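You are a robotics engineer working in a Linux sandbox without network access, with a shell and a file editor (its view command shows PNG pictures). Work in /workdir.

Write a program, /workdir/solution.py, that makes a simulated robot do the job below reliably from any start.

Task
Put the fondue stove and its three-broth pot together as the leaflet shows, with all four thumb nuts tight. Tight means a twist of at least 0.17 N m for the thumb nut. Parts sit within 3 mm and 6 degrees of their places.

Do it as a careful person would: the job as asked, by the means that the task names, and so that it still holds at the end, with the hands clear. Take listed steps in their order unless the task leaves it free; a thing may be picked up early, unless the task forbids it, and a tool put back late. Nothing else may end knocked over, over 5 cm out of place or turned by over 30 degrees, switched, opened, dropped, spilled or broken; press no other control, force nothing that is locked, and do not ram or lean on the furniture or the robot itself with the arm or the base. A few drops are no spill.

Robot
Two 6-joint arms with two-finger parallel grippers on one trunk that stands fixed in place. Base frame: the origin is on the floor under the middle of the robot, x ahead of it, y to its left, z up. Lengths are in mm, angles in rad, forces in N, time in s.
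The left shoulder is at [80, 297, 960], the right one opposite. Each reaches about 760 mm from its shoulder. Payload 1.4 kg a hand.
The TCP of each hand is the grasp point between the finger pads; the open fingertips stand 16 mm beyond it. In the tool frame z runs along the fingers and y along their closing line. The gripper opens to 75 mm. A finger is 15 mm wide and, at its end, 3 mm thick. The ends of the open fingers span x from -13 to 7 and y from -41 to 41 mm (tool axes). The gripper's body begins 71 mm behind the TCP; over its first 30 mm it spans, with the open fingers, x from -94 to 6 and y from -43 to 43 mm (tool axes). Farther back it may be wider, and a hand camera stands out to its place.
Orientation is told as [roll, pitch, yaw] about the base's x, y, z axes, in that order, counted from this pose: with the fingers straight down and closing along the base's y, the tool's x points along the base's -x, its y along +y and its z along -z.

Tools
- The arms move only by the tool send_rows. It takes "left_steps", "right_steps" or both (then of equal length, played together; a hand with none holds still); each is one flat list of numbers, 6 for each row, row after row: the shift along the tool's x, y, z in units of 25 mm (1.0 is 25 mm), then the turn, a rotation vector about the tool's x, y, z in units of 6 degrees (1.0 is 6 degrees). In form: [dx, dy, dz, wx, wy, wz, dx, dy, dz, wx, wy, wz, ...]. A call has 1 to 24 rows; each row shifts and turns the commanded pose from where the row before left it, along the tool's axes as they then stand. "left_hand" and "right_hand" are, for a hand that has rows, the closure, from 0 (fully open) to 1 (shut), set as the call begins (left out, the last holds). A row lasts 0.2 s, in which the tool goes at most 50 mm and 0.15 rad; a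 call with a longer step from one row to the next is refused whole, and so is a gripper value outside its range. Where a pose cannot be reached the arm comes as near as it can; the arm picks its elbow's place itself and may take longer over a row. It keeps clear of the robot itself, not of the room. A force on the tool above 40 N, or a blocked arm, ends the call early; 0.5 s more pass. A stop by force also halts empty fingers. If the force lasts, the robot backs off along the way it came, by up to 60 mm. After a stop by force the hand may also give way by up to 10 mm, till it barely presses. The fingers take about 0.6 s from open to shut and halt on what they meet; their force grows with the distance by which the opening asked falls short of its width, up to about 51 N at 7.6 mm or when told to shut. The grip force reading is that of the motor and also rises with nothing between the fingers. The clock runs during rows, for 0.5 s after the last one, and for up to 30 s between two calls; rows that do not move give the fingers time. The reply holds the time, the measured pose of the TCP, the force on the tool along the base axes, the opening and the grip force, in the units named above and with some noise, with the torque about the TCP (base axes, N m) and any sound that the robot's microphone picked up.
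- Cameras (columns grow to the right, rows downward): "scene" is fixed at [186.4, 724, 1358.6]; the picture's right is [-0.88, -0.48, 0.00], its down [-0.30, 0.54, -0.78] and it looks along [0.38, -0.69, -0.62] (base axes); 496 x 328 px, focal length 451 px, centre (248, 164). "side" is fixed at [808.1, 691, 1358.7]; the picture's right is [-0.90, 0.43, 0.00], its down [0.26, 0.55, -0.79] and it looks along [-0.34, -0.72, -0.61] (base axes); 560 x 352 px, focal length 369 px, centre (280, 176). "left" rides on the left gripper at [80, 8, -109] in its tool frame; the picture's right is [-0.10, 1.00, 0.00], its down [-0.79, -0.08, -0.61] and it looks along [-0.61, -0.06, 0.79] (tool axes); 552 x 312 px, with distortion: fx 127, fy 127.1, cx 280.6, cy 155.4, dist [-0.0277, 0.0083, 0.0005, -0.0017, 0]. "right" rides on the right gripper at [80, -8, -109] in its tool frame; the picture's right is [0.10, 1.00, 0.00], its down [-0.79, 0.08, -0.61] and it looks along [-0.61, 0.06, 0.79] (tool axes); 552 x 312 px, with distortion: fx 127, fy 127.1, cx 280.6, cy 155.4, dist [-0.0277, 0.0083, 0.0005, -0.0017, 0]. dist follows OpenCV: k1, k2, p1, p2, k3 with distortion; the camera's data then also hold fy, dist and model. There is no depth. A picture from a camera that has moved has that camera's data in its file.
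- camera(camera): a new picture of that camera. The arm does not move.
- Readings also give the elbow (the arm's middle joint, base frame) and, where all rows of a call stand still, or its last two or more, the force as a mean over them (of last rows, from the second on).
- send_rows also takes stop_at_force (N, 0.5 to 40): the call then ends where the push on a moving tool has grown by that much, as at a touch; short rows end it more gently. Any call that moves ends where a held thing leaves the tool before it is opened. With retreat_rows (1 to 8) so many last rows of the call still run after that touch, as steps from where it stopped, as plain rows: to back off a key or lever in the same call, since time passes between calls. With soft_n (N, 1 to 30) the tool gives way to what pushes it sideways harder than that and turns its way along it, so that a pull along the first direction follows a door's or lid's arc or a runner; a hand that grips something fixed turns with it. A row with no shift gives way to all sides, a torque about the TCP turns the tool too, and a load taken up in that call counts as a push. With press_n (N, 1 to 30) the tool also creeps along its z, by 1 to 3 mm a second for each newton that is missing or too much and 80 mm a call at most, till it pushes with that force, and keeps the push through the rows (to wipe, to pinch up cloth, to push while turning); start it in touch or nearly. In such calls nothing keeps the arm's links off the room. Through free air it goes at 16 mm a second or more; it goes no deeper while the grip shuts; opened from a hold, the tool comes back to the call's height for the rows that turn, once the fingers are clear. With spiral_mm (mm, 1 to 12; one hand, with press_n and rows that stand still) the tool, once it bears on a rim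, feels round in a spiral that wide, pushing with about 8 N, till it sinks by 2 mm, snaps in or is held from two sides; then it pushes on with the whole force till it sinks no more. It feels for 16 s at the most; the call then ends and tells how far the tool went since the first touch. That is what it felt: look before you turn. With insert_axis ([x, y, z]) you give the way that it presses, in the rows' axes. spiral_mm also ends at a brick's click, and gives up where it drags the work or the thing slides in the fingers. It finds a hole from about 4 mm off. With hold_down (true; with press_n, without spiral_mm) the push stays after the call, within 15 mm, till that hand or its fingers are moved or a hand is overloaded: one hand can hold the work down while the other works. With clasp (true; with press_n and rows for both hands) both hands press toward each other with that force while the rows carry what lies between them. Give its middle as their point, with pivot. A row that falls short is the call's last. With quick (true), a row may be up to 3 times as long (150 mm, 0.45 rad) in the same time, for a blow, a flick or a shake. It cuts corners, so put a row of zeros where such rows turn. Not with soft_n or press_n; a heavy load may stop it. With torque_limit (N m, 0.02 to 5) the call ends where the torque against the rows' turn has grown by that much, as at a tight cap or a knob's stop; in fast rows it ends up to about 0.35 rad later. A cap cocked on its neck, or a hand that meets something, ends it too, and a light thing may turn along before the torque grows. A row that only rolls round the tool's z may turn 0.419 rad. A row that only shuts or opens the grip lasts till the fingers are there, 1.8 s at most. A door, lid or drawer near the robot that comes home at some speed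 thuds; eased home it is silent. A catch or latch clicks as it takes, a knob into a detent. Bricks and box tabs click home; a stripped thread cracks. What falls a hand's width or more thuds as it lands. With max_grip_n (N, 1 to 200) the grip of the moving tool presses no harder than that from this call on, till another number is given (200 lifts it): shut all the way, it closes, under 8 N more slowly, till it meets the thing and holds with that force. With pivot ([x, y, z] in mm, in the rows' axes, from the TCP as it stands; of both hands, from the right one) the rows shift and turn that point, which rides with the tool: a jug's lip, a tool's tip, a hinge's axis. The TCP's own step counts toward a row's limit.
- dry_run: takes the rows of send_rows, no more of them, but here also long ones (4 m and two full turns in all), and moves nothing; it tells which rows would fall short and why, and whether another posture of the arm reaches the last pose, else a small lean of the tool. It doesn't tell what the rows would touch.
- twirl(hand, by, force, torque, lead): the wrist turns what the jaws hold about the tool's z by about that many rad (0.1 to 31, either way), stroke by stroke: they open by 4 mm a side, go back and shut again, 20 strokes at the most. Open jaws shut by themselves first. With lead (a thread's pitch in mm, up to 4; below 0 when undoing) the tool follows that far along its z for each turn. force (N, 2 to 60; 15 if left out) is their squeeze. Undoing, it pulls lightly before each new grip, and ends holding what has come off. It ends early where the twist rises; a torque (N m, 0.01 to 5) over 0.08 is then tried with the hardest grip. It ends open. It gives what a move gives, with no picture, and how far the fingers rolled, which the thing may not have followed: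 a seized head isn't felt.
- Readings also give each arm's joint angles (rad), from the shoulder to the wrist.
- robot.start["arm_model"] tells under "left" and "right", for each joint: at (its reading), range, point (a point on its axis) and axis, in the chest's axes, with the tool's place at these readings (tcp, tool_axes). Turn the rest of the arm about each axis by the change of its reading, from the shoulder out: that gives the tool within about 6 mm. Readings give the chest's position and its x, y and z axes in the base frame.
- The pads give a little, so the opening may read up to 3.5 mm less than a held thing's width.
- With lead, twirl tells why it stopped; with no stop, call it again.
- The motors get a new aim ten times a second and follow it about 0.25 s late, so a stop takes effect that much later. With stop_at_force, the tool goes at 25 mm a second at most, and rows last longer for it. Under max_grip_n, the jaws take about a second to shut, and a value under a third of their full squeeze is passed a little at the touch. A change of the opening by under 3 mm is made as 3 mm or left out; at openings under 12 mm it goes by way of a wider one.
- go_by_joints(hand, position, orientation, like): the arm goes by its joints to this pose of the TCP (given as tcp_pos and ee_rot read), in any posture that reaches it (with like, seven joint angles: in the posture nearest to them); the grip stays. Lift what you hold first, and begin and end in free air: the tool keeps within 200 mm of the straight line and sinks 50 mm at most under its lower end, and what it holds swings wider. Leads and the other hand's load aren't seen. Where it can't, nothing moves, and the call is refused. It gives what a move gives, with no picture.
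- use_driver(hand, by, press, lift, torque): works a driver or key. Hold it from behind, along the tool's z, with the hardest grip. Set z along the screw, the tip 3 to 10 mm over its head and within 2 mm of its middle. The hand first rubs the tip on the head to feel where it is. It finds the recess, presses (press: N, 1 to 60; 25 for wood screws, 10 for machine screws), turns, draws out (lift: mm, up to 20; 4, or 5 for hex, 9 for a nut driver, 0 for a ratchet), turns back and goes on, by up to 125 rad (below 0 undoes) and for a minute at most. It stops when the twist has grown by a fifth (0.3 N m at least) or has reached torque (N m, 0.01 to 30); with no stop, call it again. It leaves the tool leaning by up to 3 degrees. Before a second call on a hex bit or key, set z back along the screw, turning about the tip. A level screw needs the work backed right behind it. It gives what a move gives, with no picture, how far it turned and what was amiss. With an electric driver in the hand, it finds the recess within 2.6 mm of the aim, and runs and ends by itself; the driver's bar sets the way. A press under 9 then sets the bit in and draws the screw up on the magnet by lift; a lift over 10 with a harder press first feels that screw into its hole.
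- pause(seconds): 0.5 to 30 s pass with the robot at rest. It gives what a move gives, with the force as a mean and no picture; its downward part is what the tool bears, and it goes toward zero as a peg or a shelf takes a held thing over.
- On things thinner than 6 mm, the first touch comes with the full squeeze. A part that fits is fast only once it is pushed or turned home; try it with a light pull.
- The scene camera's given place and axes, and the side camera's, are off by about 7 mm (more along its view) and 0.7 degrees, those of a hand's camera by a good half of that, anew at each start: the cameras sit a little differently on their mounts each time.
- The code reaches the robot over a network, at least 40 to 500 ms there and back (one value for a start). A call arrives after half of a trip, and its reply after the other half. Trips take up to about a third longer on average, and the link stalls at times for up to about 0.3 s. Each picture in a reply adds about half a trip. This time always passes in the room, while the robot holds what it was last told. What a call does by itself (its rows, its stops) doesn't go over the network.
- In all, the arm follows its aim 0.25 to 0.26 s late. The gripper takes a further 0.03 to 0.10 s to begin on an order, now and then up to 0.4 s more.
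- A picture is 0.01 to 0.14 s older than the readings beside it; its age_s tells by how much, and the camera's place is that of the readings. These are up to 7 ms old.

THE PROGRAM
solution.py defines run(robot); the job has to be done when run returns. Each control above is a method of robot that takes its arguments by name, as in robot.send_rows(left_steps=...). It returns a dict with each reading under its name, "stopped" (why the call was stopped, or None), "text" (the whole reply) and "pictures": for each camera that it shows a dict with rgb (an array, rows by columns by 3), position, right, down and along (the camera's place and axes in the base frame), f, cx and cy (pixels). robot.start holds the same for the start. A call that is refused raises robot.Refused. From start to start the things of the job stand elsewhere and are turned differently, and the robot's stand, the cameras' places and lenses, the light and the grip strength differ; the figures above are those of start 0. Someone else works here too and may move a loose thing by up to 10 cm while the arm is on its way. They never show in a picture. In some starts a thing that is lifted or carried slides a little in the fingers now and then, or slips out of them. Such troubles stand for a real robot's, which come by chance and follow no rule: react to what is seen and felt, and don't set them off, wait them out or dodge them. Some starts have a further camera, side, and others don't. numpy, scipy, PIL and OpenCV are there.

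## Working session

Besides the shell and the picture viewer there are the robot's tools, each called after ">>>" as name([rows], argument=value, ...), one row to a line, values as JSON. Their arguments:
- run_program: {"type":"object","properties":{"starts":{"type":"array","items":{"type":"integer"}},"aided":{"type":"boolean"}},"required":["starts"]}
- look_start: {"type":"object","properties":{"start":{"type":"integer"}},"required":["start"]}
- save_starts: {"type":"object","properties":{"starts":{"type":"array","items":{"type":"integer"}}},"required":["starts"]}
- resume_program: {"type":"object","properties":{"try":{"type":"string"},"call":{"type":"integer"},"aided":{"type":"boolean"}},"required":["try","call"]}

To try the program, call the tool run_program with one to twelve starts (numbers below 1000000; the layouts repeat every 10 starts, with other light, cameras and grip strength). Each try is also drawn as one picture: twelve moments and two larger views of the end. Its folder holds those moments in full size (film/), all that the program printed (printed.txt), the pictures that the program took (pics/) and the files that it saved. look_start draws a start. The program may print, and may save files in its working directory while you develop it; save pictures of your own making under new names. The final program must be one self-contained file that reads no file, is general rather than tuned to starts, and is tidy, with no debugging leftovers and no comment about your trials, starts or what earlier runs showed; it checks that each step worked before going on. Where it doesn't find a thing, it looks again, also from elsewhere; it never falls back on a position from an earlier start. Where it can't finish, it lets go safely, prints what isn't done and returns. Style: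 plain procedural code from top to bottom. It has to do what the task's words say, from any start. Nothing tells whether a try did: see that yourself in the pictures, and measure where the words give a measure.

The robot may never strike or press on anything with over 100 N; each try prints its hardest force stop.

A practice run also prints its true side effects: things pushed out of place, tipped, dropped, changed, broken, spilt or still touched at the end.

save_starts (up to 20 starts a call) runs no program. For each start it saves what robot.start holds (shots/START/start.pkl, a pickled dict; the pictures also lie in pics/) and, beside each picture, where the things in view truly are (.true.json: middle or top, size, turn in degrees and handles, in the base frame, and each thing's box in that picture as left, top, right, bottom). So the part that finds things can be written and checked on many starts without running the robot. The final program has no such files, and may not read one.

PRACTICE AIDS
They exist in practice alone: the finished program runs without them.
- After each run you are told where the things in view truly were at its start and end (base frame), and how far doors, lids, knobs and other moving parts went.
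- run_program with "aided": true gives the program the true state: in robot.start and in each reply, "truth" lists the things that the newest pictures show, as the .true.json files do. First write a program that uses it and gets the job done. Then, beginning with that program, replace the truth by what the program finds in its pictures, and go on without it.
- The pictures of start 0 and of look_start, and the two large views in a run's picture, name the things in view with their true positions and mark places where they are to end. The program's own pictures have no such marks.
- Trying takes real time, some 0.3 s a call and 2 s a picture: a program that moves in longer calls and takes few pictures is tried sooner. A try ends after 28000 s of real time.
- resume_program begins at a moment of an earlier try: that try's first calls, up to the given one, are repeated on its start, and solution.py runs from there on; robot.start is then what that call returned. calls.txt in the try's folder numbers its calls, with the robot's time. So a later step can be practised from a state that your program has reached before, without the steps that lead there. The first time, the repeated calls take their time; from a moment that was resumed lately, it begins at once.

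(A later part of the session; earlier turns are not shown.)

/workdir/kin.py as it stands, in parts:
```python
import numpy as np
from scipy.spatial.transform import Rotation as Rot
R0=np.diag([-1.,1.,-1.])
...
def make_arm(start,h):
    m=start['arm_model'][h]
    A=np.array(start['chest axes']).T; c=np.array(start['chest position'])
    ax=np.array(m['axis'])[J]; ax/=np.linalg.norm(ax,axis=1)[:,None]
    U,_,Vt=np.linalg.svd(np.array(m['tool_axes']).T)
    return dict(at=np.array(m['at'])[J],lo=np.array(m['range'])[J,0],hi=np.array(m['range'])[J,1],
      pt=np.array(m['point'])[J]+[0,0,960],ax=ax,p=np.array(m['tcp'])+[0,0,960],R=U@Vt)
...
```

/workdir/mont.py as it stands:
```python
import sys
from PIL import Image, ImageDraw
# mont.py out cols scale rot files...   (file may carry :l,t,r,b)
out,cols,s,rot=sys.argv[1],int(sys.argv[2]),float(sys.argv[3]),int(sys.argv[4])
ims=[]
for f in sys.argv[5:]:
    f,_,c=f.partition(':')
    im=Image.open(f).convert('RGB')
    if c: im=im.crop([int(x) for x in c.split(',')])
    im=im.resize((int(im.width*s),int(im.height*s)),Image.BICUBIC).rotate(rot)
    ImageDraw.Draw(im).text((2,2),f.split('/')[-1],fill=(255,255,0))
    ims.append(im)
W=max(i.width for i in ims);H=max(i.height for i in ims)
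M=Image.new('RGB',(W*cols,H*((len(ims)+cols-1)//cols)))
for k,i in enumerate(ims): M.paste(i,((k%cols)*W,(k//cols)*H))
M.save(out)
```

View /workdir/v/m.png

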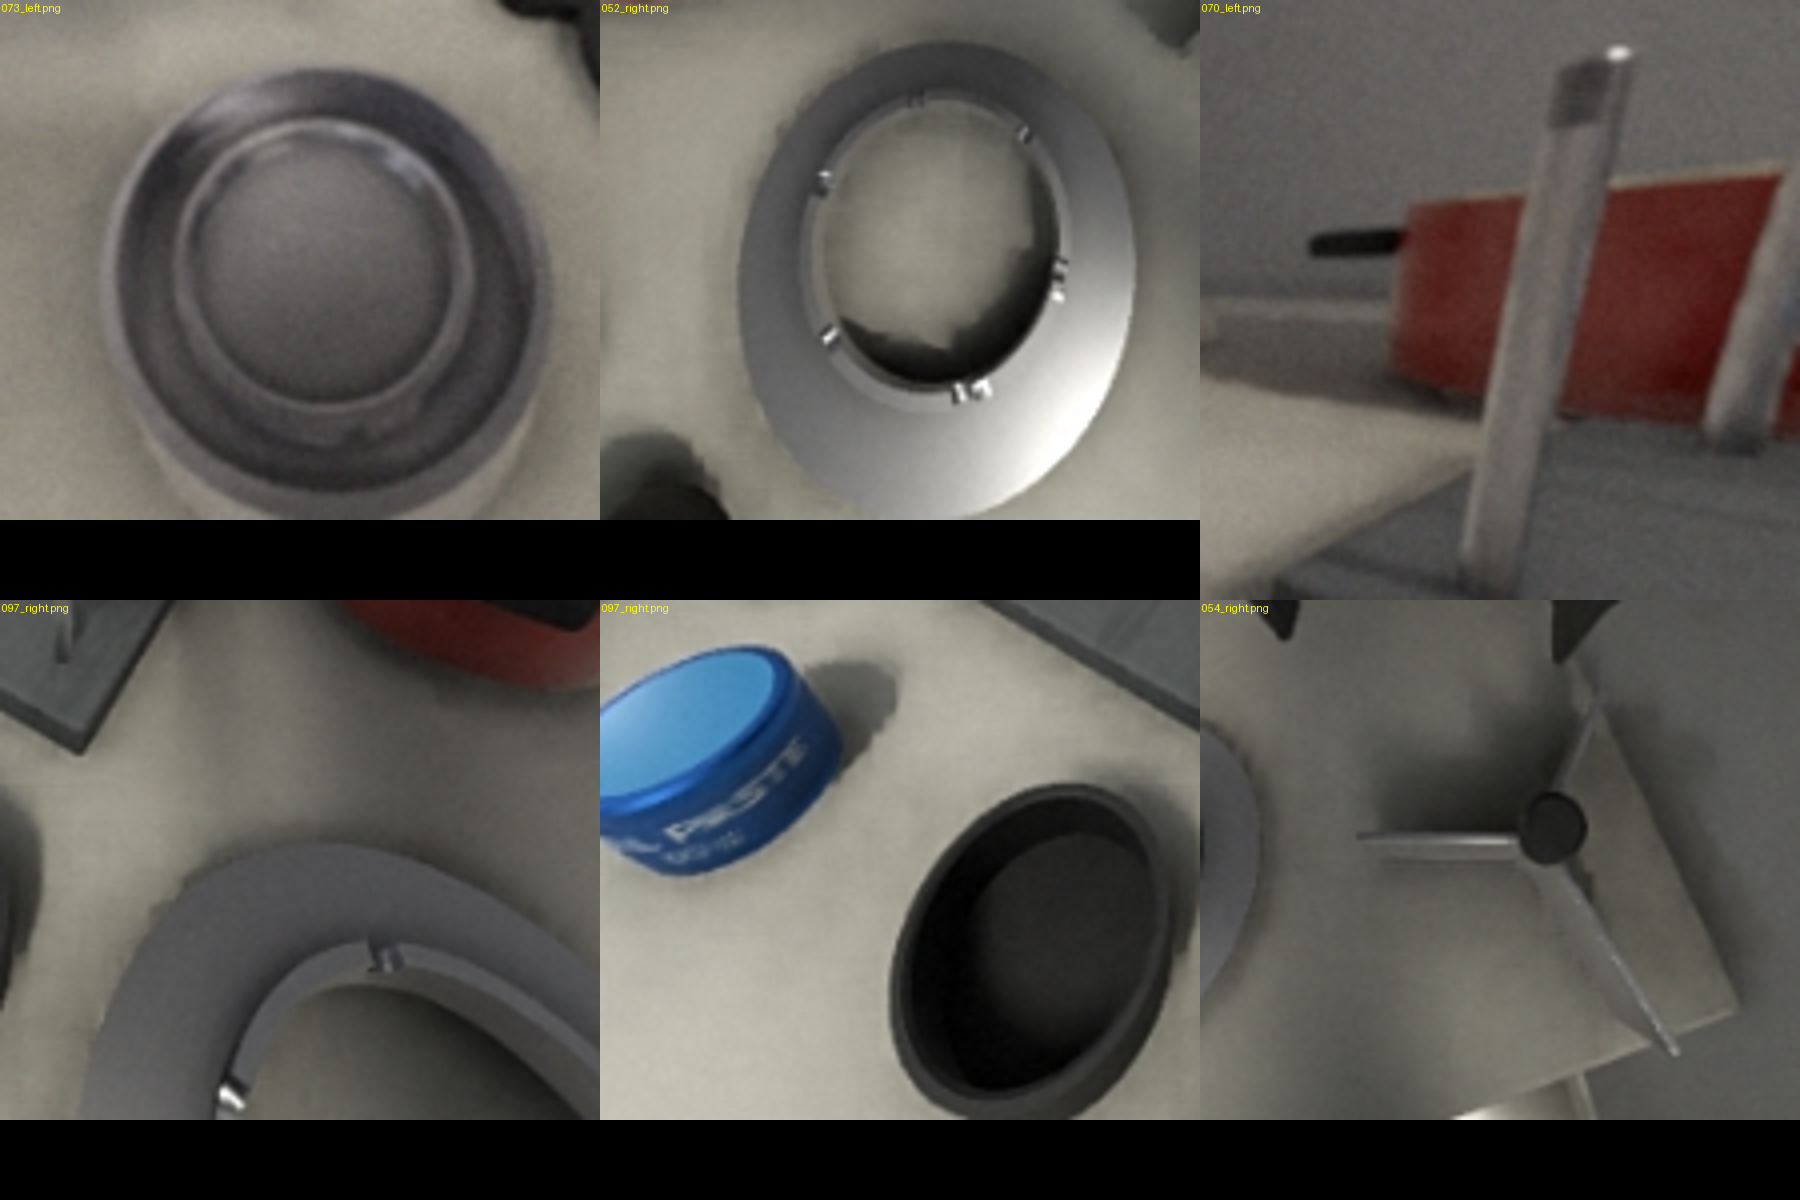

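```bash
cd /workdir; mkdir -p src; cat > src/a_math.py <<'E'
import cv2
import numpy as np
from scipy import ndimage
from scipy.spatial.transform import Rotation

# ---------------------------------------------------------------- frames

DEG = np.pi / 180
UP = np.array([0.0, 0.0, 1.0])
TABLE = 740.0
FINGERS_DOWN = np.diag([-1.0, 1.0, -1.0])


def rot(vector):
    return cv2.Rodrigues(np.asarray(vector, float))[0]


def rotvec(matrix):
    return Rotation.from_matrix(matrix[:3, :3]).as_rotvec()


def frame(position=(0, 0, 0), axes=None):
    pose = np.eye(4)
    pose[:3, 3] = position
    if axes is not None:
        pose[:3, :3] = axes
    return pose


def upright(x, y, z, yaw=0.0):
    return frame((x, y, z), rot(UP * yaw))


def inv(pose):
    return frame(-pose[:3, :3].T @ pose[:3, 3], pose[:3, :3].T)


def apply(pose, points):
    return np.asarray(points, float) @ pose[:3, :3].T + pose[:3, 3]


def nudged(pose, step):
    """The pose shifted by step[:3] and turned about its own origin by step[3:], in base axes."""
    return frame(pose[:3, 3] + step[:3], rot(step[3:]) @ pose[:3, :3])


def gap(pose, other):
    """The step that nudges other onto pose."""
    return np.r_[pose[:3, 3] - other[:3, 3], rotvec(pose[:3, :3] @ other[:3, :3].T)]


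def shifted(pose, shift):
    return frame(pose[:3, 3] + shift, pose[:3, :3])


def yaw_of(pose):
    return np.arctan2(pose[1, 0] - pose[0, 1], pose[0, 0] + pose[1, 1])


def lean_of(pose):
    return np.arccos(np.clip(pose[2, 2], -1, 1))


def wrap(angle, period=2 * np.pi):
    return (angle + period / 2) % period - period / 2


def norm(vectors):
    return np.linalg.norm(vectors, axis=-1)


def unit(vectors):
    return vectors / np.maximum(norm(vectors), 1e-9)[..., None]


def heading(angle):
    return np.stack([np.cos(angle), np.sin(angle), np.zeros_like(angle, float)], -1)

E
cat > dev_shapes0.py <<'E'
# parametric shapes for the offline geometry fit
G=dict(bw=90,bh=12,rr=44,rd=3,rod=67.5,rodr=3,rodh=115,
 ro=75,ri=56,lug=12,lugh=4.5,
 d_ro=47,d_ri=43,d_rb=42,d_r2=32,d_r1=30,d_h2=8,d_f=3,
 c_ro=29,c_ri=26,c_f=3,c_h=28,t_r=25,t_h=38,t_p=21,v_r=29,v_h=19,v_i=13,s_r=25,s_t=2,s_k=7,s_h=22,
 l_r=11,l_h=80,l_i=5,n_r=12.5,n_h=13,n_i=3,
 p_r=70,p_ri=67,p_rb=68,p_h=90,p_hz=70,p_ht=8,p_hw=15,
 dv_h=76,dv_k=7,dv_l=66,g_r=72,g_z=6,g_ri=42,g_rc=46,g_zc=14,g_h=23)
def shapes(G):
    g=type('g',(),G)
    corners=[(g.rod*a,g.rod*b) for a in(-1,1) for b in(-1,1)]
    S={}
    S['base']=[slab((0,0,g.bh/2),(g.bw,g.bw,g.bh/2),'slate'),lathe([(g.rr,g.bh+.05),(0,g.bh+.05)],['recess'])]+[lathe([(g.rodr,g.bh),(g.rodr,g.rodh),(0,g.rodh)],['rod']*2,c) for c in corners]
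    S['ring']=[lathe([(g.ri,0),(g.ro,0),(g.ro,10),(g.ri,10),(g.ri,0)],['black']*4)]+[lathe([(g.lugh,0),(g.lug,0),(g.lug,10),(g.lugh,10),(g.lugh,0)],['black']*4,c) for c in corners]+[slab((c[0]*.84,c[1]*.84,5),(7,7,5),'black',np.arctan2(c[1],c[0])) for c in corners]
    S['dish']=[lathe([(0,0),(g.d_rb,0),(g.d_ro,20),(g.d_ri,20),(g.d_rb-3,g.d_f),(g.d_r2,g.d_f),(g.d_r2,g.d_h2),(g.d_r1,g.d_h2),(g.d_r1,g.d_f),(0,g.d_f)],['mirror','mirror','steel','dim','dim','dim','steel','dim','dim'])]
    S['cup']=[lathe([(0,0),(g.c_ro,0),(g.c_ro,g.c_h),(g.c_ri,g.c_h),(g.c_ri,g.c_f),(0,g.c_f)],['black']*5)]
    S['tin']=[lathe([(0,0),(g.t_r,0),(g.t_r,g.t_h),(g.t_p,g.t_h),(0,g.t_h)],['blue','blue','blue','paste'])]
    S['cover']=[lathe([(g.v_r-3,0),(g.v_r,0),(g.v_r,g.v_h),(g.v_i,g.v_h),(g.v_i,g.v_h-3),(g.v_r-3,g.v_h-3),(g.v_r-3,0)],['brass']*6)]
    S['snuffer']=[lathe([(0,0),(g.s_r,0),(g.s_r,g.s_t),(g.s_k,g.s_t),(g.s_k,g.s_h),(0,g.s_h)],['steel']*3+['black']*2)]
    S['leg']=[lathe([(g.l_i,0),(g.l_r,0),(g.l_r,g.l_h),(g.l_i,g.l_h),(g.l_i,0)],['wood']*3+['hole'])]
    S['nut']=[lathe([(g.n_i,0),(g.n_r,0),(g.n_r,g.n_h),(g.n_i,g.n_h),(g.n_i,0)],['brass']*3+['hole'])]
    S['pot']=[lathe([(0,0),(g.p_rb,0),(g.p_r,g.p_h),(g.p_ri,g.p_h),(g.p_rb-3,4),(0,4)],['red','red','red','cream','cream'])]+[slab((s*85,0,g.p_hz),(15,g.p_hw,g.p_ht/2),'black') for s in(-1,1)]
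    S['divider']=[lathe([(0,g.dv_h),(g.dv_k,g.dv_h),(g.dv_k,96),(0,96)],['black']*3)]+[slab(heading(a)*g.dv_l/2+UP*g.dv_h/2,(g.dv_l/2,1,g.dv_h/2),'mirror',a) for a in np.radians([90,210,330])]
    S['guard']=[lathe([(g.g_r-8,0),(g.g_r,g.g_z),(g.g_rc,g.g_zc),(g.g_rc,g.g_h),(g.g_ri,g.g_h),(g.g_ri,g.g_zc-3),(g.g_r-8,0)],['dim','steel','mirror','steel','mirror','dim'])]
    return S
E
cat > src/c_see.py <<'E'
# ---------------------------------------------------------------- pictures


def make_view(picture):
    """A picture with its camera's data, and its colours as brightness and two hues."""
    rgb = np.asarray(picture["rgb"], np.float32)
    axes = np.column_stack([picture["right"], picture["down"], picture["along"]])
    u, _, vt = np.linalg.svd(axes)
    pose = frame(picture["position"], u @ vt)
    soft = cv2.GaussianBlur(rgb, (0, 0), 2)
    plain = (soft.max(2) < 1.35 * soft.min(2)) & (soft.mean(2) > np.median(soft.mean(2))) & (soft.max(2) < 245)
    cast = np.median(soft[plain] / soft[plain].mean(1, keepdims=True), 0) if plain.sum() > 500 else np.ones(3)
    rgb = (rgb / cast).astype(np.float32)
    return {"pose": pose, "told": pose.copy(), "rgb": rgb, "tones": cv2.GaussianBlur(tones(rgb), (0, 0), 0.6),
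            "focal": np.array([picture["f"], picture.get("fy", picture["f"])]),
            "centre": np.array([picture["cx"], picture["cy"]]) - 0.5,
            "dist": np.array(picture.get("dist", np.zeros(5)), float),
            "size": np.array(rgb.shape[1::-1]), "blinds": []}


def tones(rgb):
    red, green, blue = np.moveaxis(np.asarray(rgb, np.float32), -1, 0)
    return np.stack([(red + green + blue) / 3, 1.2 * (red - green), 0.6 * (red + green) - 1.2 * blue], -1)


def distort(view, flat):
    k1, k2, p1, p2, k3 = view["dist"]
    x, y = flat[..., 0], flat[..., 1]
    r2 = np.minimum(x * x + y * y, 8.0)
    gain = 1 + r2 * (k1 + r2 * (k2 + r2 * k3))
    return np.stack([x * gain + 2 * p1 * x * y + p2 * (r2 + 2 * x * x),
                     y * gain + p1 * (r2 + 2 * y * y) + 2 * p2 * x * y], -1)


def project(view, points, pose=None):
    """The pixels of points; what lies behind the camera lands far outside the picture."""
    local = apply(inv(view["pose"] if pose is None else pose), points)
    pixels = distort(view, local[..., :2] / np.maximum(local[..., 2:], 1.0)) * view["focal"] + view["centre"]
    return np.where(local[..., 2:] > 5, pixels, -1e4)


def rays(view, pixels):
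    seen = (np.asarray(pixels, float) - view["centre"]) / view["focal"]
    flat = seen.copy()
    for _ in range(12):
        flat += 0.6 * (seen - distort(view, flat))
    return unit(np.concatenate([flat, np.ones_like(flat[..., :1])], -1)) @ view["pose"][:3, :3].T


def within(view, pixels, margin=2.0):
    return np.all((pixels >= margin) & (pixels <= view["size"] - 1 - margin), -1)


def sample(image, pixels):
    shape = pixels.shape[:-1]
    spots = [pixels[..., 1].ravel(), pixels[..., 0].ravel()]
    if image.ndim == 2:
        return ndimage.map_coordinates(image, spots, order=1, mode="nearest").reshape(shape)
    return np.stack([sample(image[..., k], pixels) for k in range(image.shape[2])], -1)


# ---------------------------------------------------------------- what a camera should see


def hit_lathe(solid, origin, directions):
    o = origin - solid["at"]
    r0, z0 = solid["profile"][:-1].T
    r1, z1 = solid["profile"][1:].T
    dx, dy, dz = directions.T[:, :, None]
    level = np.abs(z1 - z0) < 1e-6
    slope = (r1 - r0) / np.where(level, 1.0, z1 - z0)
    radius = r0 + slope * (o[2] - z0)
    a = dx * dx + dy * dy - (slope * dz) ** 2
    b = o[0] * dx + o[1] * dy - radius * slope * dz
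    root = np.sqrt(b * b - a * (o[0] ** 2 + o[1] ** 2 - radius ** 2))
    best = np.full(a.shape, np.inf)
    for t in ((-b - root) / a, (-b + root) / a):
        z = o[2] + t * dz
        best = np.where(~level & (t > 1) & (t < best) & ((z - z0) * (z - z1) <= 0), t, best)
    t = (z0 - o[2]) / dz
    r = np.hypot(o[0] + t * dx, o[1] + t * dy)
    best = np.where(level & (t > 1) & ((r - r0) * (r - r1) <= 0), t, best)
    return best.min(1), solid["looks"][best.argmin(1)]


def hit_block(solid, origin, directions):
    normals, offsets = solid["planes"][:, :3], solid["planes"][:, 3]
    closing = directions @ normals.T
    t = -(normals @ origin + offsets) / closing
    enter = np.where(closing < 0, t, -np.inf).max(1)
    leave = np.where(closing >= 0, t, np.inf).min(1)
    return np.where((enter < leave) & (enter > 1), enter, np.inf), np.full(len(t), solid["looks"][0])


def trace(things, origin, directions):
    """For each ray: how far it goes, the look of what it meets, and which thing that is (-1 for none)."""
    with np.errstate(all="ignore"):
        depth = np.where(directions[:, 2] < -1e-3, (TABLE - 0.3 - origin[2]) / directions[:, 2], np.inf)
        look = np.where(depth < 900, LOOK["table"], LOOK["unknown"])
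        owner = np.full(len(directions), -1)
        for k, thing in enumerate(things):
            o, d = apply(inv(thing["pose"]), origin), directions @ thing["pose"][:3, :3]
            for solid in thing["shape"]:
                towards = solid["middle"] - o
                near = np.flatnonzero(towards @ towards - np.maximum(d @ towards, 0) ** 2 < solid["reach"] ** 2)
                if len(near):
                    t, looks = (hit_lathe if "profile" in solid else hit_block)(solid, o, d[near])
                    first = t < depth[near]
                    near = near[first]
                    depth[near], look[near], owner[near] = t[first], looks[first], k
    return depth, look, owner


def outline(shape, eye, spacing):
    """Points, with their tangents, on all lines of a shape that may show as edges to an eye in its frame."""
    points, tangents = [], []

    def add_line(a, b):
        count = int(np.clip(round(norm(b - a) / spacing), 1, 40))
        points.append(a + np.outer((np.arange(count) + 0.5) / count, b - a))
        tangents.append(np.tile(unit(b - a), (count, 1)))

    for solid in shape:
        if "profile" not in solid:
            for a, b in solid["edges"]:
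                add_line(a, b)
            continue
        o = eye - solid["at"]
        for radius, z in solid["circles"]:
            count = int(np.clip(2 * np.pi * radius / spacing, 10, 100))
            angles = np.arange(count) * 2 * np.pi / count
            points.append(solid["at"] + radius * heading(angles) + UP * z)
            tangents.append(heading(angles + np.pi / 2))
        for (r0, z0), (r1, z1) in zip(solid["profile"][:-1], solid["profile"][1:]):
            if z1 - z0 > 1.5:
                cosine = (r0 + (r1 - r0) / (z1 - z0) * (o[2] - z0)) / max(np.hypot(o[0], o[1]), 1e-6)
                for side in (-1, 1) if abs(cosine) < 1 else ():
                    out = heading(np.arctan2(o[1], o[0]) + side * np.arccos(cosine))
                    add_line(solid["at"] + r0 * out + UP * z0, solid["at"] + r1 * out + UP * z1)
    return np.concatenate(points), np.concatenate(tangents)


def expected_edges(view, things, wanted, others=(), pixel_step=2.5):
    """The edges of the wanted things that the view should show, with the change of colour across each."""
    eye = view["pose"][:3, 3]
    scene = list(things) + list(others) + view["blinds"]
    local, world, ahead, index = [], [], [], []
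    for k in wanted:
        pose = things[k]["pose"]
        spacing = pixel_step * max(norm(pose[:3, 3] - eye), 60) / view["focal"][0]
        points, tangents = outline(things[k]["shape"], apply(inv(pose), eye), spacing)
        local.append(points)
        world.append(apply(pose, points))
        ahead.append(apply(pose, points + 0.1 * tangents))
        index.append(np.full(len(points), k))
    local, world, ahead, index = map(np.concatenate, (local, world, ahead, index))
    pixels = project(view, world)
    keep = within(view, pixels, 4)
    local, world, ahead, index, pixels = (a[keep] for a in (local, world, ahead, index, pixels))
    along = unit(project(view, ahead) - pixels)
    normals = np.stack([-along[:, 1], along[:, 0]], 1)
    offsets = np.array([-2.0, -0.25, 0.25, 2.0])
    directions = rays(view, pixels[:, None] + offsets[:, None] * normals[:, None])
    depth, look, owner = (a.reshape(-1, 4) for a in trace(scene, eye, directions.reshape(-1, 3)))
    distance = norm(world - eye)
    slack = 1.0 + 2.2 * distance / view["focal"][0]
    visible = depth[:, 1:3].min(1) > distance - slack
    visible &= np.any((np.abs(depth[:, 1:3] - distance[:, None]) < 2 * slack[:, None])
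                      & (owner[:, 1:3] == index[:, None]), 1)
    visible &= (look[:, 1] != look[:, 2]) & np.all(look != LOOK["blind"], 1)
    change = TONES[look[:, 2]] - TONES[look[:, 1]]
    vague = VAGUE[look[:, 1]] | VAGUE[look[:, 2]]
    clear = (look[:, 0] == look[:, 1]) & (look[:, 2] == look[:, 3])
    visible &= vague | (norm(change) > 15)
    edges = {"local": local, "world": world, "thing": index, "pixel": pixels, "normal": normals,
             "change": unit(change), "vague": vague, "clear": clear, "looks": look[:, 1:3]}
    return {key: value[visible] for key, value in edges.items()}


def edge_strength(view, edges, pixels, step=0.75):
    """How well the picture shows each expected edge at the given pixels (edges by trials by 2)."""
    normals = edges["normal"][:, None]
    low, high = sample(view["tones"], pixels - step * normals), sample(view["tones"], pixels + step * normals)
    change = (high - low) / (25 + (high[..., :1] + low[..., :1]) / 2)
    signed = np.sum(change * edges["change"][:, None], -1)
    return np.where(edges["vague"][:, None], 0.7 * norm(change), signed)


def match_edges(view, edges, reach):
    """Looks across each expected edge for the real one; gives where it is and how much that counts."""
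    shifts = np.arange(-reach - 0.5, reach + 0.75, 0.5)
    normals = edges["normal"][:, None]
    along = normals[..., ::-1] * [1, -1]
    line = edges["pixel"][:, None] + shifts[:, None] * normals
    strength = sum(edge_strength(view, edges, line + k * along) for k in (-0.8, 0.8)) / 2
    left, middle, right = strength[:, :-2], strength[:, 1:-1], strength[:, 2:]
    peaks = np.where((middle >= left) & (middle > right), np.clip(middle, 0, None), 0)
    best = np.argmax(np.sqrt(peaks) * np.exp(-0.5 * (shifts[1:-1] / reach) ** 2 * 2), 1)
    rows = np.arange(len(best))
    a, b, c = left[rows, best], middle[rows, best], right[rows, best]
    shift = shifts[1:-1][best] + 0.25 * (a - c) / np.minimum(a - 2 * b + c, -1e-6)
    weight = np.clip((peaks[rows, best] - 0.025) / 0.15, 0, 1)
    weight *= np.where(edges["clear"], 1.0, 0.4) * np.where(edges["vague"], 0.5, 1.0)
    return edges["pixel"] + np.clip(shift, -reach, reach)[:, None] * edges["normal"], weight

E
cat > src/b0_solids.py <<'E'
# ---------------------------------------------------------------- shapes

COLOURS = {"unknown": None, "blind": None, "mirror": None, "rod": None, "table": (160, 160, 155),
           "black": (30, 30, 30), "finger": (40, 40, 40), "slate": (80, 84, 90), "recess": (72, 76, 82),
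           "steel": (112, 112, 124), "dim": (78, 78, 86), "blue": (20, 70, 140), "paste": (70, 150, 210),
           "brass": (125, 90, 20), "wood": (140, 88, 48), "hole": (45, 32, 18), "red": (115, 25, 22),
           "cream": (140, 132, 105)}
LOOK = {name: k for k, name in enumerate(COLOURS)}
VAGUE = np.array([colour is None for colour in COLOURS.values()])


def lathe(profile, looks, at=(0, 0)):
    """A turned solid: its profile of (radius, height) runs outward below and upward outside."""
    profile = np.array(profile, float)
    low, high = profile[:, 1].min(), profile[:, 1].max()
    at = np.array([at[0], at[1], 0.0])
    circles = profile[:-1] if np.all(profile[0] == profile[-1]) else profile
    return {"profile": profile, "at": at, "circles": circles[circles[:, 0] > 0],
            "looks": np.array([LOOK[name] for name in looks]),
            "middle": at + UP * (low + high) / 2, "reach": np.hypot(profile[:, 0].max(), (high - low) / 2)}


def block(corners, look):
    """A convex solid round its corners."""
    corners = np.array(corners, float)
    hull = ConvexHull(corners)
    edges = [corners[np.delete(face, j)] for k, face in enumerate(hull.simplices)
             for j, other in enumerate(hull.neighbors[k])
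             if other > k and hull.equations[k, :3] @ hull.equations[other, :3] < 0.9999]
    middle = corners.mean(0)
    return {"planes": np.unique(hull.equations.round(6), axis=0), "edges": edges, "corners": corners,
            "looks": np.array([LOOK[look]]), "middle": middle, "reach": norm(corners - middle).max()}


def slab(middle, half, look, yaw=0.0):
    signs = np.array([(x, y, z) for x in (-1, 1) for y in (-1, 1) for z in (-1, 1)])
    return block(apply(upright(*middle, yaw), signs * half), look)

E
sed -i 's/^from scipy.spatial.transform/from scipy.spatial import ConvexHull\n&/' src/a_math.py
cat > dev.py <<'E'
import pickle,glob,json,sys,time
for f in ['src/a_math.py','src/b0_solids.py','src/c_see.py']: exec(compile(open(f).read(),f,'exec'))
TONES=tones([c or (0,0,0) for c in COLOURS.values()])
np.set_printoptions(precision=2,suppress=True,linewidth=170)
NAMES={'steel drip dish':'dish','black burner cup':'cup','blue fuel tin':'tin','brass flame cover':'cover','snuffer lid':'snuffer','wooden leg':'leg','black support ring':'ring','red enamel pot':'pot','three-way divider':'divider','splash guard':'guard','thumb nut':'nut'}
def truth(i):
    T={}
    for f in sorted(glob.glob(f'shots/{i%10}/pics/*.true.json')+glob.glob(f'shots/{i%10+10}/pics/*.true.json')):
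        for t in json.load(open(f))['things']: T[(t['name'],tuple(t['centre']))]=t
    return [(NAMES[t['name']],t['centre'][0],t['centre'][1],t['yaw']) for t in T.values()]
def draw(view,edges=None,s=3,found=None,w=None,flip=True):
    im=cv2.resize(np.clip(view['rgb'],0,255).astype(np.uint8)[...,::-1],None,fx=s,fy=s,interpolation=cv2.INTER_CUBIC)
    if edges is not None:
        for p in edges['pixel']: cv2.circle(im,tuple(int(round(x*16)) for x in (p+.5)*s-.5),16,(0,255,0),-1,cv2.LINE_AA,4)
    if found is not None:
        for p,ww in zip(found,w):
            if ww>.1: cv2.circle(im,tuple(int(round(x*16)) for x in (p+.5)*s-.5),12,(255,0,255),-1,cv2.LINE_AA,4)
    return im[::-1,::-1].copy() if flip and view['focal'][0]<200 else im
def logpics(path):
    L=pickle.load(open(path,'rb'));out=[];last=None
    for name,k,r in L:
        if 'left_tcp_pos' in r: last=r
        for c,p in r.get('pictures',{}).items(): out.append((c,p,last))
    return L,out
def tcp(r,h): return frame(r[h+'_tcp_pos'],Rotation.from_euler('xyz',r[h+'_ee_rot']).as_matrix()@FINGERS_DOWN)
E
cat > t1.py <<'E'
exec(open('dev.py').read());exec(open('dev_shapes0.py').read())
S=shapes(G)
L,pics=logpics('runs/004_start6/log.pkl')
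things=[dict(kind=k,shape=S[k],pose=upright(x,y,TABLE,a*DEG)) for k,x,y,a in truth(6)]
things.append(dict(kind='base',shape=S['base'],pose=upright(498,-56,TABLE,0)))
ims=[]
for i in (17,22,27,30):
    c,p,r=pics[i];v=make_view(p);t=time.time()
    e=expected_edges(v,things,range(len(things)));print(c,len(e['pixel']),time.time()-t, inv(tcp(r,c))@v['pose'])
    ims.append(draw(v,e,s=1.6))
cv2.imwrite('v/m.png',np.vstack([np.hstack(ims[:2]),np.hstack(ims[2:])]))
print([(i,c) for i,(c,p,r) in enumerate(pics)])
E
python3 t1.py
```

```text
right 1038 0.021446704864501953 [[   0.1    -0.78   -0.61   79.98]
 [   0.99    0.08    0.06   -7.38]
 [  -0.     -0.62    0.79 -107.53]
 [   0.      0.      0.      1.  ]]
right 382 0.013763904571533203 [[   0.1    -0.79   -0.61   81.  ]
 [   1.      0.08    0.06   -6.9 ]
 [   0.     -0.61    0.79 -108.25]
 [   0.      0.      0.      1.  ]]
left 1062 0.024006128311157227 [[  -0.1    -0.79   -0.61   80.58]
 [   1.     -0.08   -0.06    7.71]
 [  -0.     -0.61    0.79 -109.61]
 [   0.      0.      0.      1.  ]]
left 589 0.017224550247192383 [[  -0.1    -0.79   -0.61   79.71]
 [   1.     -0.08   -0.06    8.21]
 [  -0.     -0.61    0.79 -109.  ]
 [   0.      0.      0.      1.  ]]
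[(0, 'scene'), (1, 'right'), (2, 'left'), (3, 'side'), (4, 'right'), (5, 'scene'), (6, 'side'), (7, 'right'), (8, 'right'), (9, 'scene'), (10, 'side'), (11, 'left'), (12, 'right'), (13, 'left'), (14, 'right'), (15, 'right'), (16, 'right'), (17, 'right'), (18, 'right'), (19, 'right'), (20, 'right'), (21, 'right'), (22, 'right'), (23, 'right'), (24, 'right'), (25, 'right'), (26, 'left'), (27, 'left'), (28, 'left'), (29, 'left'), (30, 'left'), (31, 'left'), (32, 'left'), (33, 'left'), (34, 'left'), (35, 'scene'), (36, 'side'), (37, 'right'), (38, 'right'), (39, 'right'), (40, 'scene'), (41, 'side')]
```

View /workdir/v/m.png

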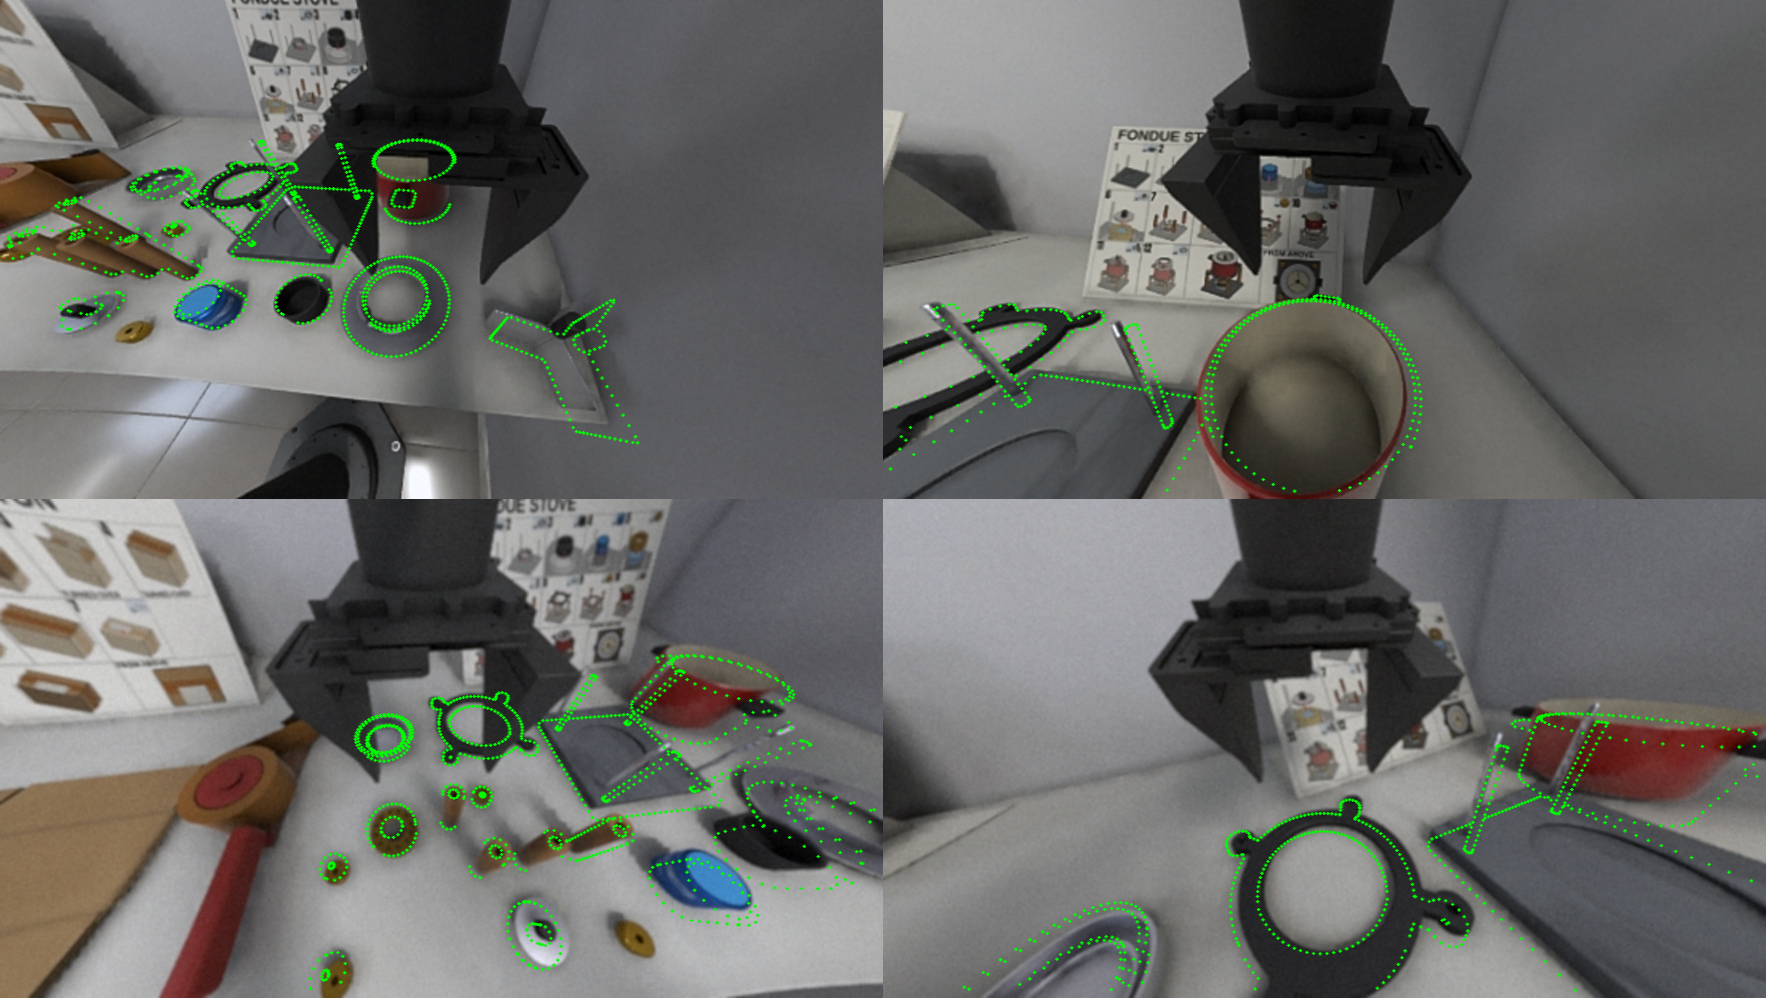

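```bash
cd /workdir; python3 - <<'E'
import cv2,numpy as np
P='runs/004_start6/pics/'
def g(f,box,s,gam=0.5,rot=False):
    im=cv2.imread(P+f)[box[1]:box[3],box[0]:box[2]]
    im=cv2.resize(im,None,fx=s,fy=s,interpolation=cv2.INTER_CUBIC)
    im=(255*np.clip(im/160.,0,1)**gam).astype(np.uint8)
    for x in range((box[0]+19)//20*20,box[2],20):
        cv2.putText(im,str(x),(int((x-box[0]+.5)*s)-10,10),0,.35,(0,0,255));cv2.line(im,(int((x-box[0]+.5)*s),12),(int((x-box[0]+.5)*s),20),(0,0,255))
    for y in range((box[1]+19)//20*20,box[3],20):
        cv2.putText(im,str(y),(0,int((y-box[1]+.5)*s)+3),0,.35,(0,0,255))
    return im
a=np.hstack([g('084_right.png',(175,125,395,285),4),g('089_right.png',(175,125,395,285),4)])
cv2.imwrite('v/m.png',a)
E
P=runs/004_start6/pics; python3 mont.py v/a.png 3 4 0 $P/007_scene.png:170,0,320,160 $P/008_side.png:220,0,370,160 $P/014_scene.png:170,0,320,160 $P/015_side.png:220,0,370,160 shots/0/pics/000_scene.png:200,20,390,190 shots/9/pics/000_side.png:200,0,370,170
```

```text
(no output)
```

View /workdir/v/m.png

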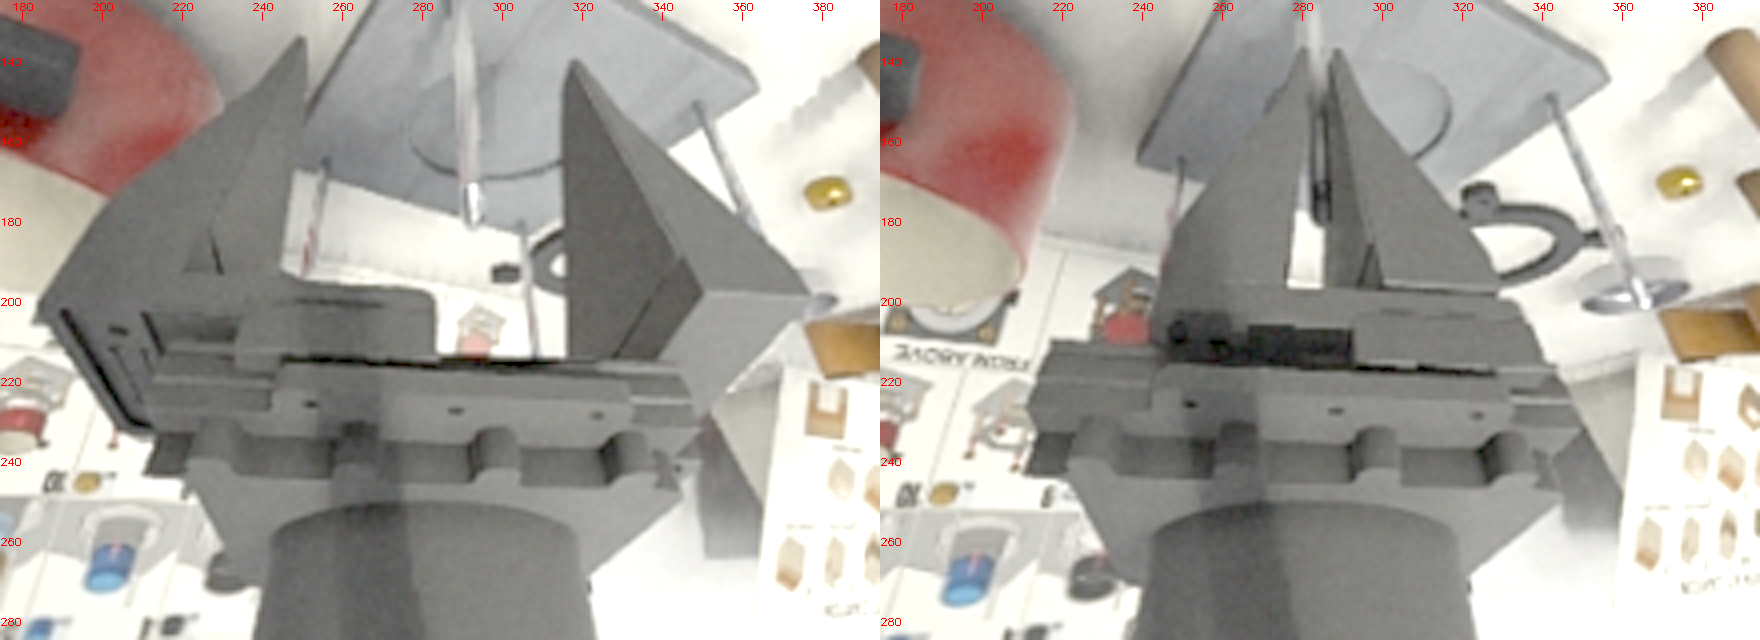

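```bash
cd /workdir; P=runs/004_start6/pics; python3 - <<'E'
import cv2,numpy as np
P='runs/004_start6/pics/'
def g(f,box,s,gam=0.5):
    im=cv2.imread(f)[box[1]:box[3],box[0]:box[2]]
    im=cv2.resize(im,None,fx=s,fy=s,interpolation=cv2.INTER_CUBIC)
    return (255*np.clip(im/200.,0,1)**gam).astype(np.uint8)
a=np.hstack([g(P+'008_side.png',(250,0,410,150),4),g(P+'015_side.png',(250,0,410,150),4),g(P+'023_right.png',(240,110,304,170),10)[::-1,::-1]])
cv2.imwrite('v/a.png',a[:,:1850])
E
cat > t2.py <<'E'
exec(open('dev.py').read())
L,pics=logpics('runs/004_start6/log.pkl')
v=make_view(pics[38][1]);v['pose']=inv(tcp(pics[38][2],'right'))@v['pose']
o=v['pose'][:3,3];print(o)
def tri(a,b,s):
    a=np.array([175+a[0]/4-.5,125+a[1]/4-.5]);b=np.array([175+(b[0]-880)/4-.5,125+b[1]/4-.5])
    d1,d2=rays(v,np.array([a,b]));o2=o+[0,s*(75.2-6.4)/2,0]
    t=np.linalg.lstsq(np.c_[d1,-d2],o2-o,rcond=None)[0]
    print(o+t[0]*d1,norm(o+t[0]*d1-o2-t[1]*d2))
tri((574,59),(1336,48),1)
tri((302,37),(1304,47),-1)
tri((808,296),(1498,285),1)
tri((702,289),(1388,277),1)
tri((682,258),(1370,243),1)
tri((279,274),(1285,286),-1)
tri((36,305),(1150,325),-1)
tri((105,208),(1183,228),-1)
E
python3 t2.py
```

```text
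[  80.38   -7.65 -107.54]
[ 9.72 43.35 18.73] 0.1785380037992431
[  8.81 -34.47  19.51] 0.09800598840174006
[ 10.21  66.69 -57.71] 0.22735388052442823
[  9.02  48.26 -56.52] 0.296669409544263
[ 11.94  45.06 -52.39] 0.6511137301933883
[-39.79 -34.88 -24.32] 1.2180276331930044
[  8.32 -57.84 -65.55] 0.8869524325753724
[  9.65 -56.13 -47.41] 1.171367484862835
```

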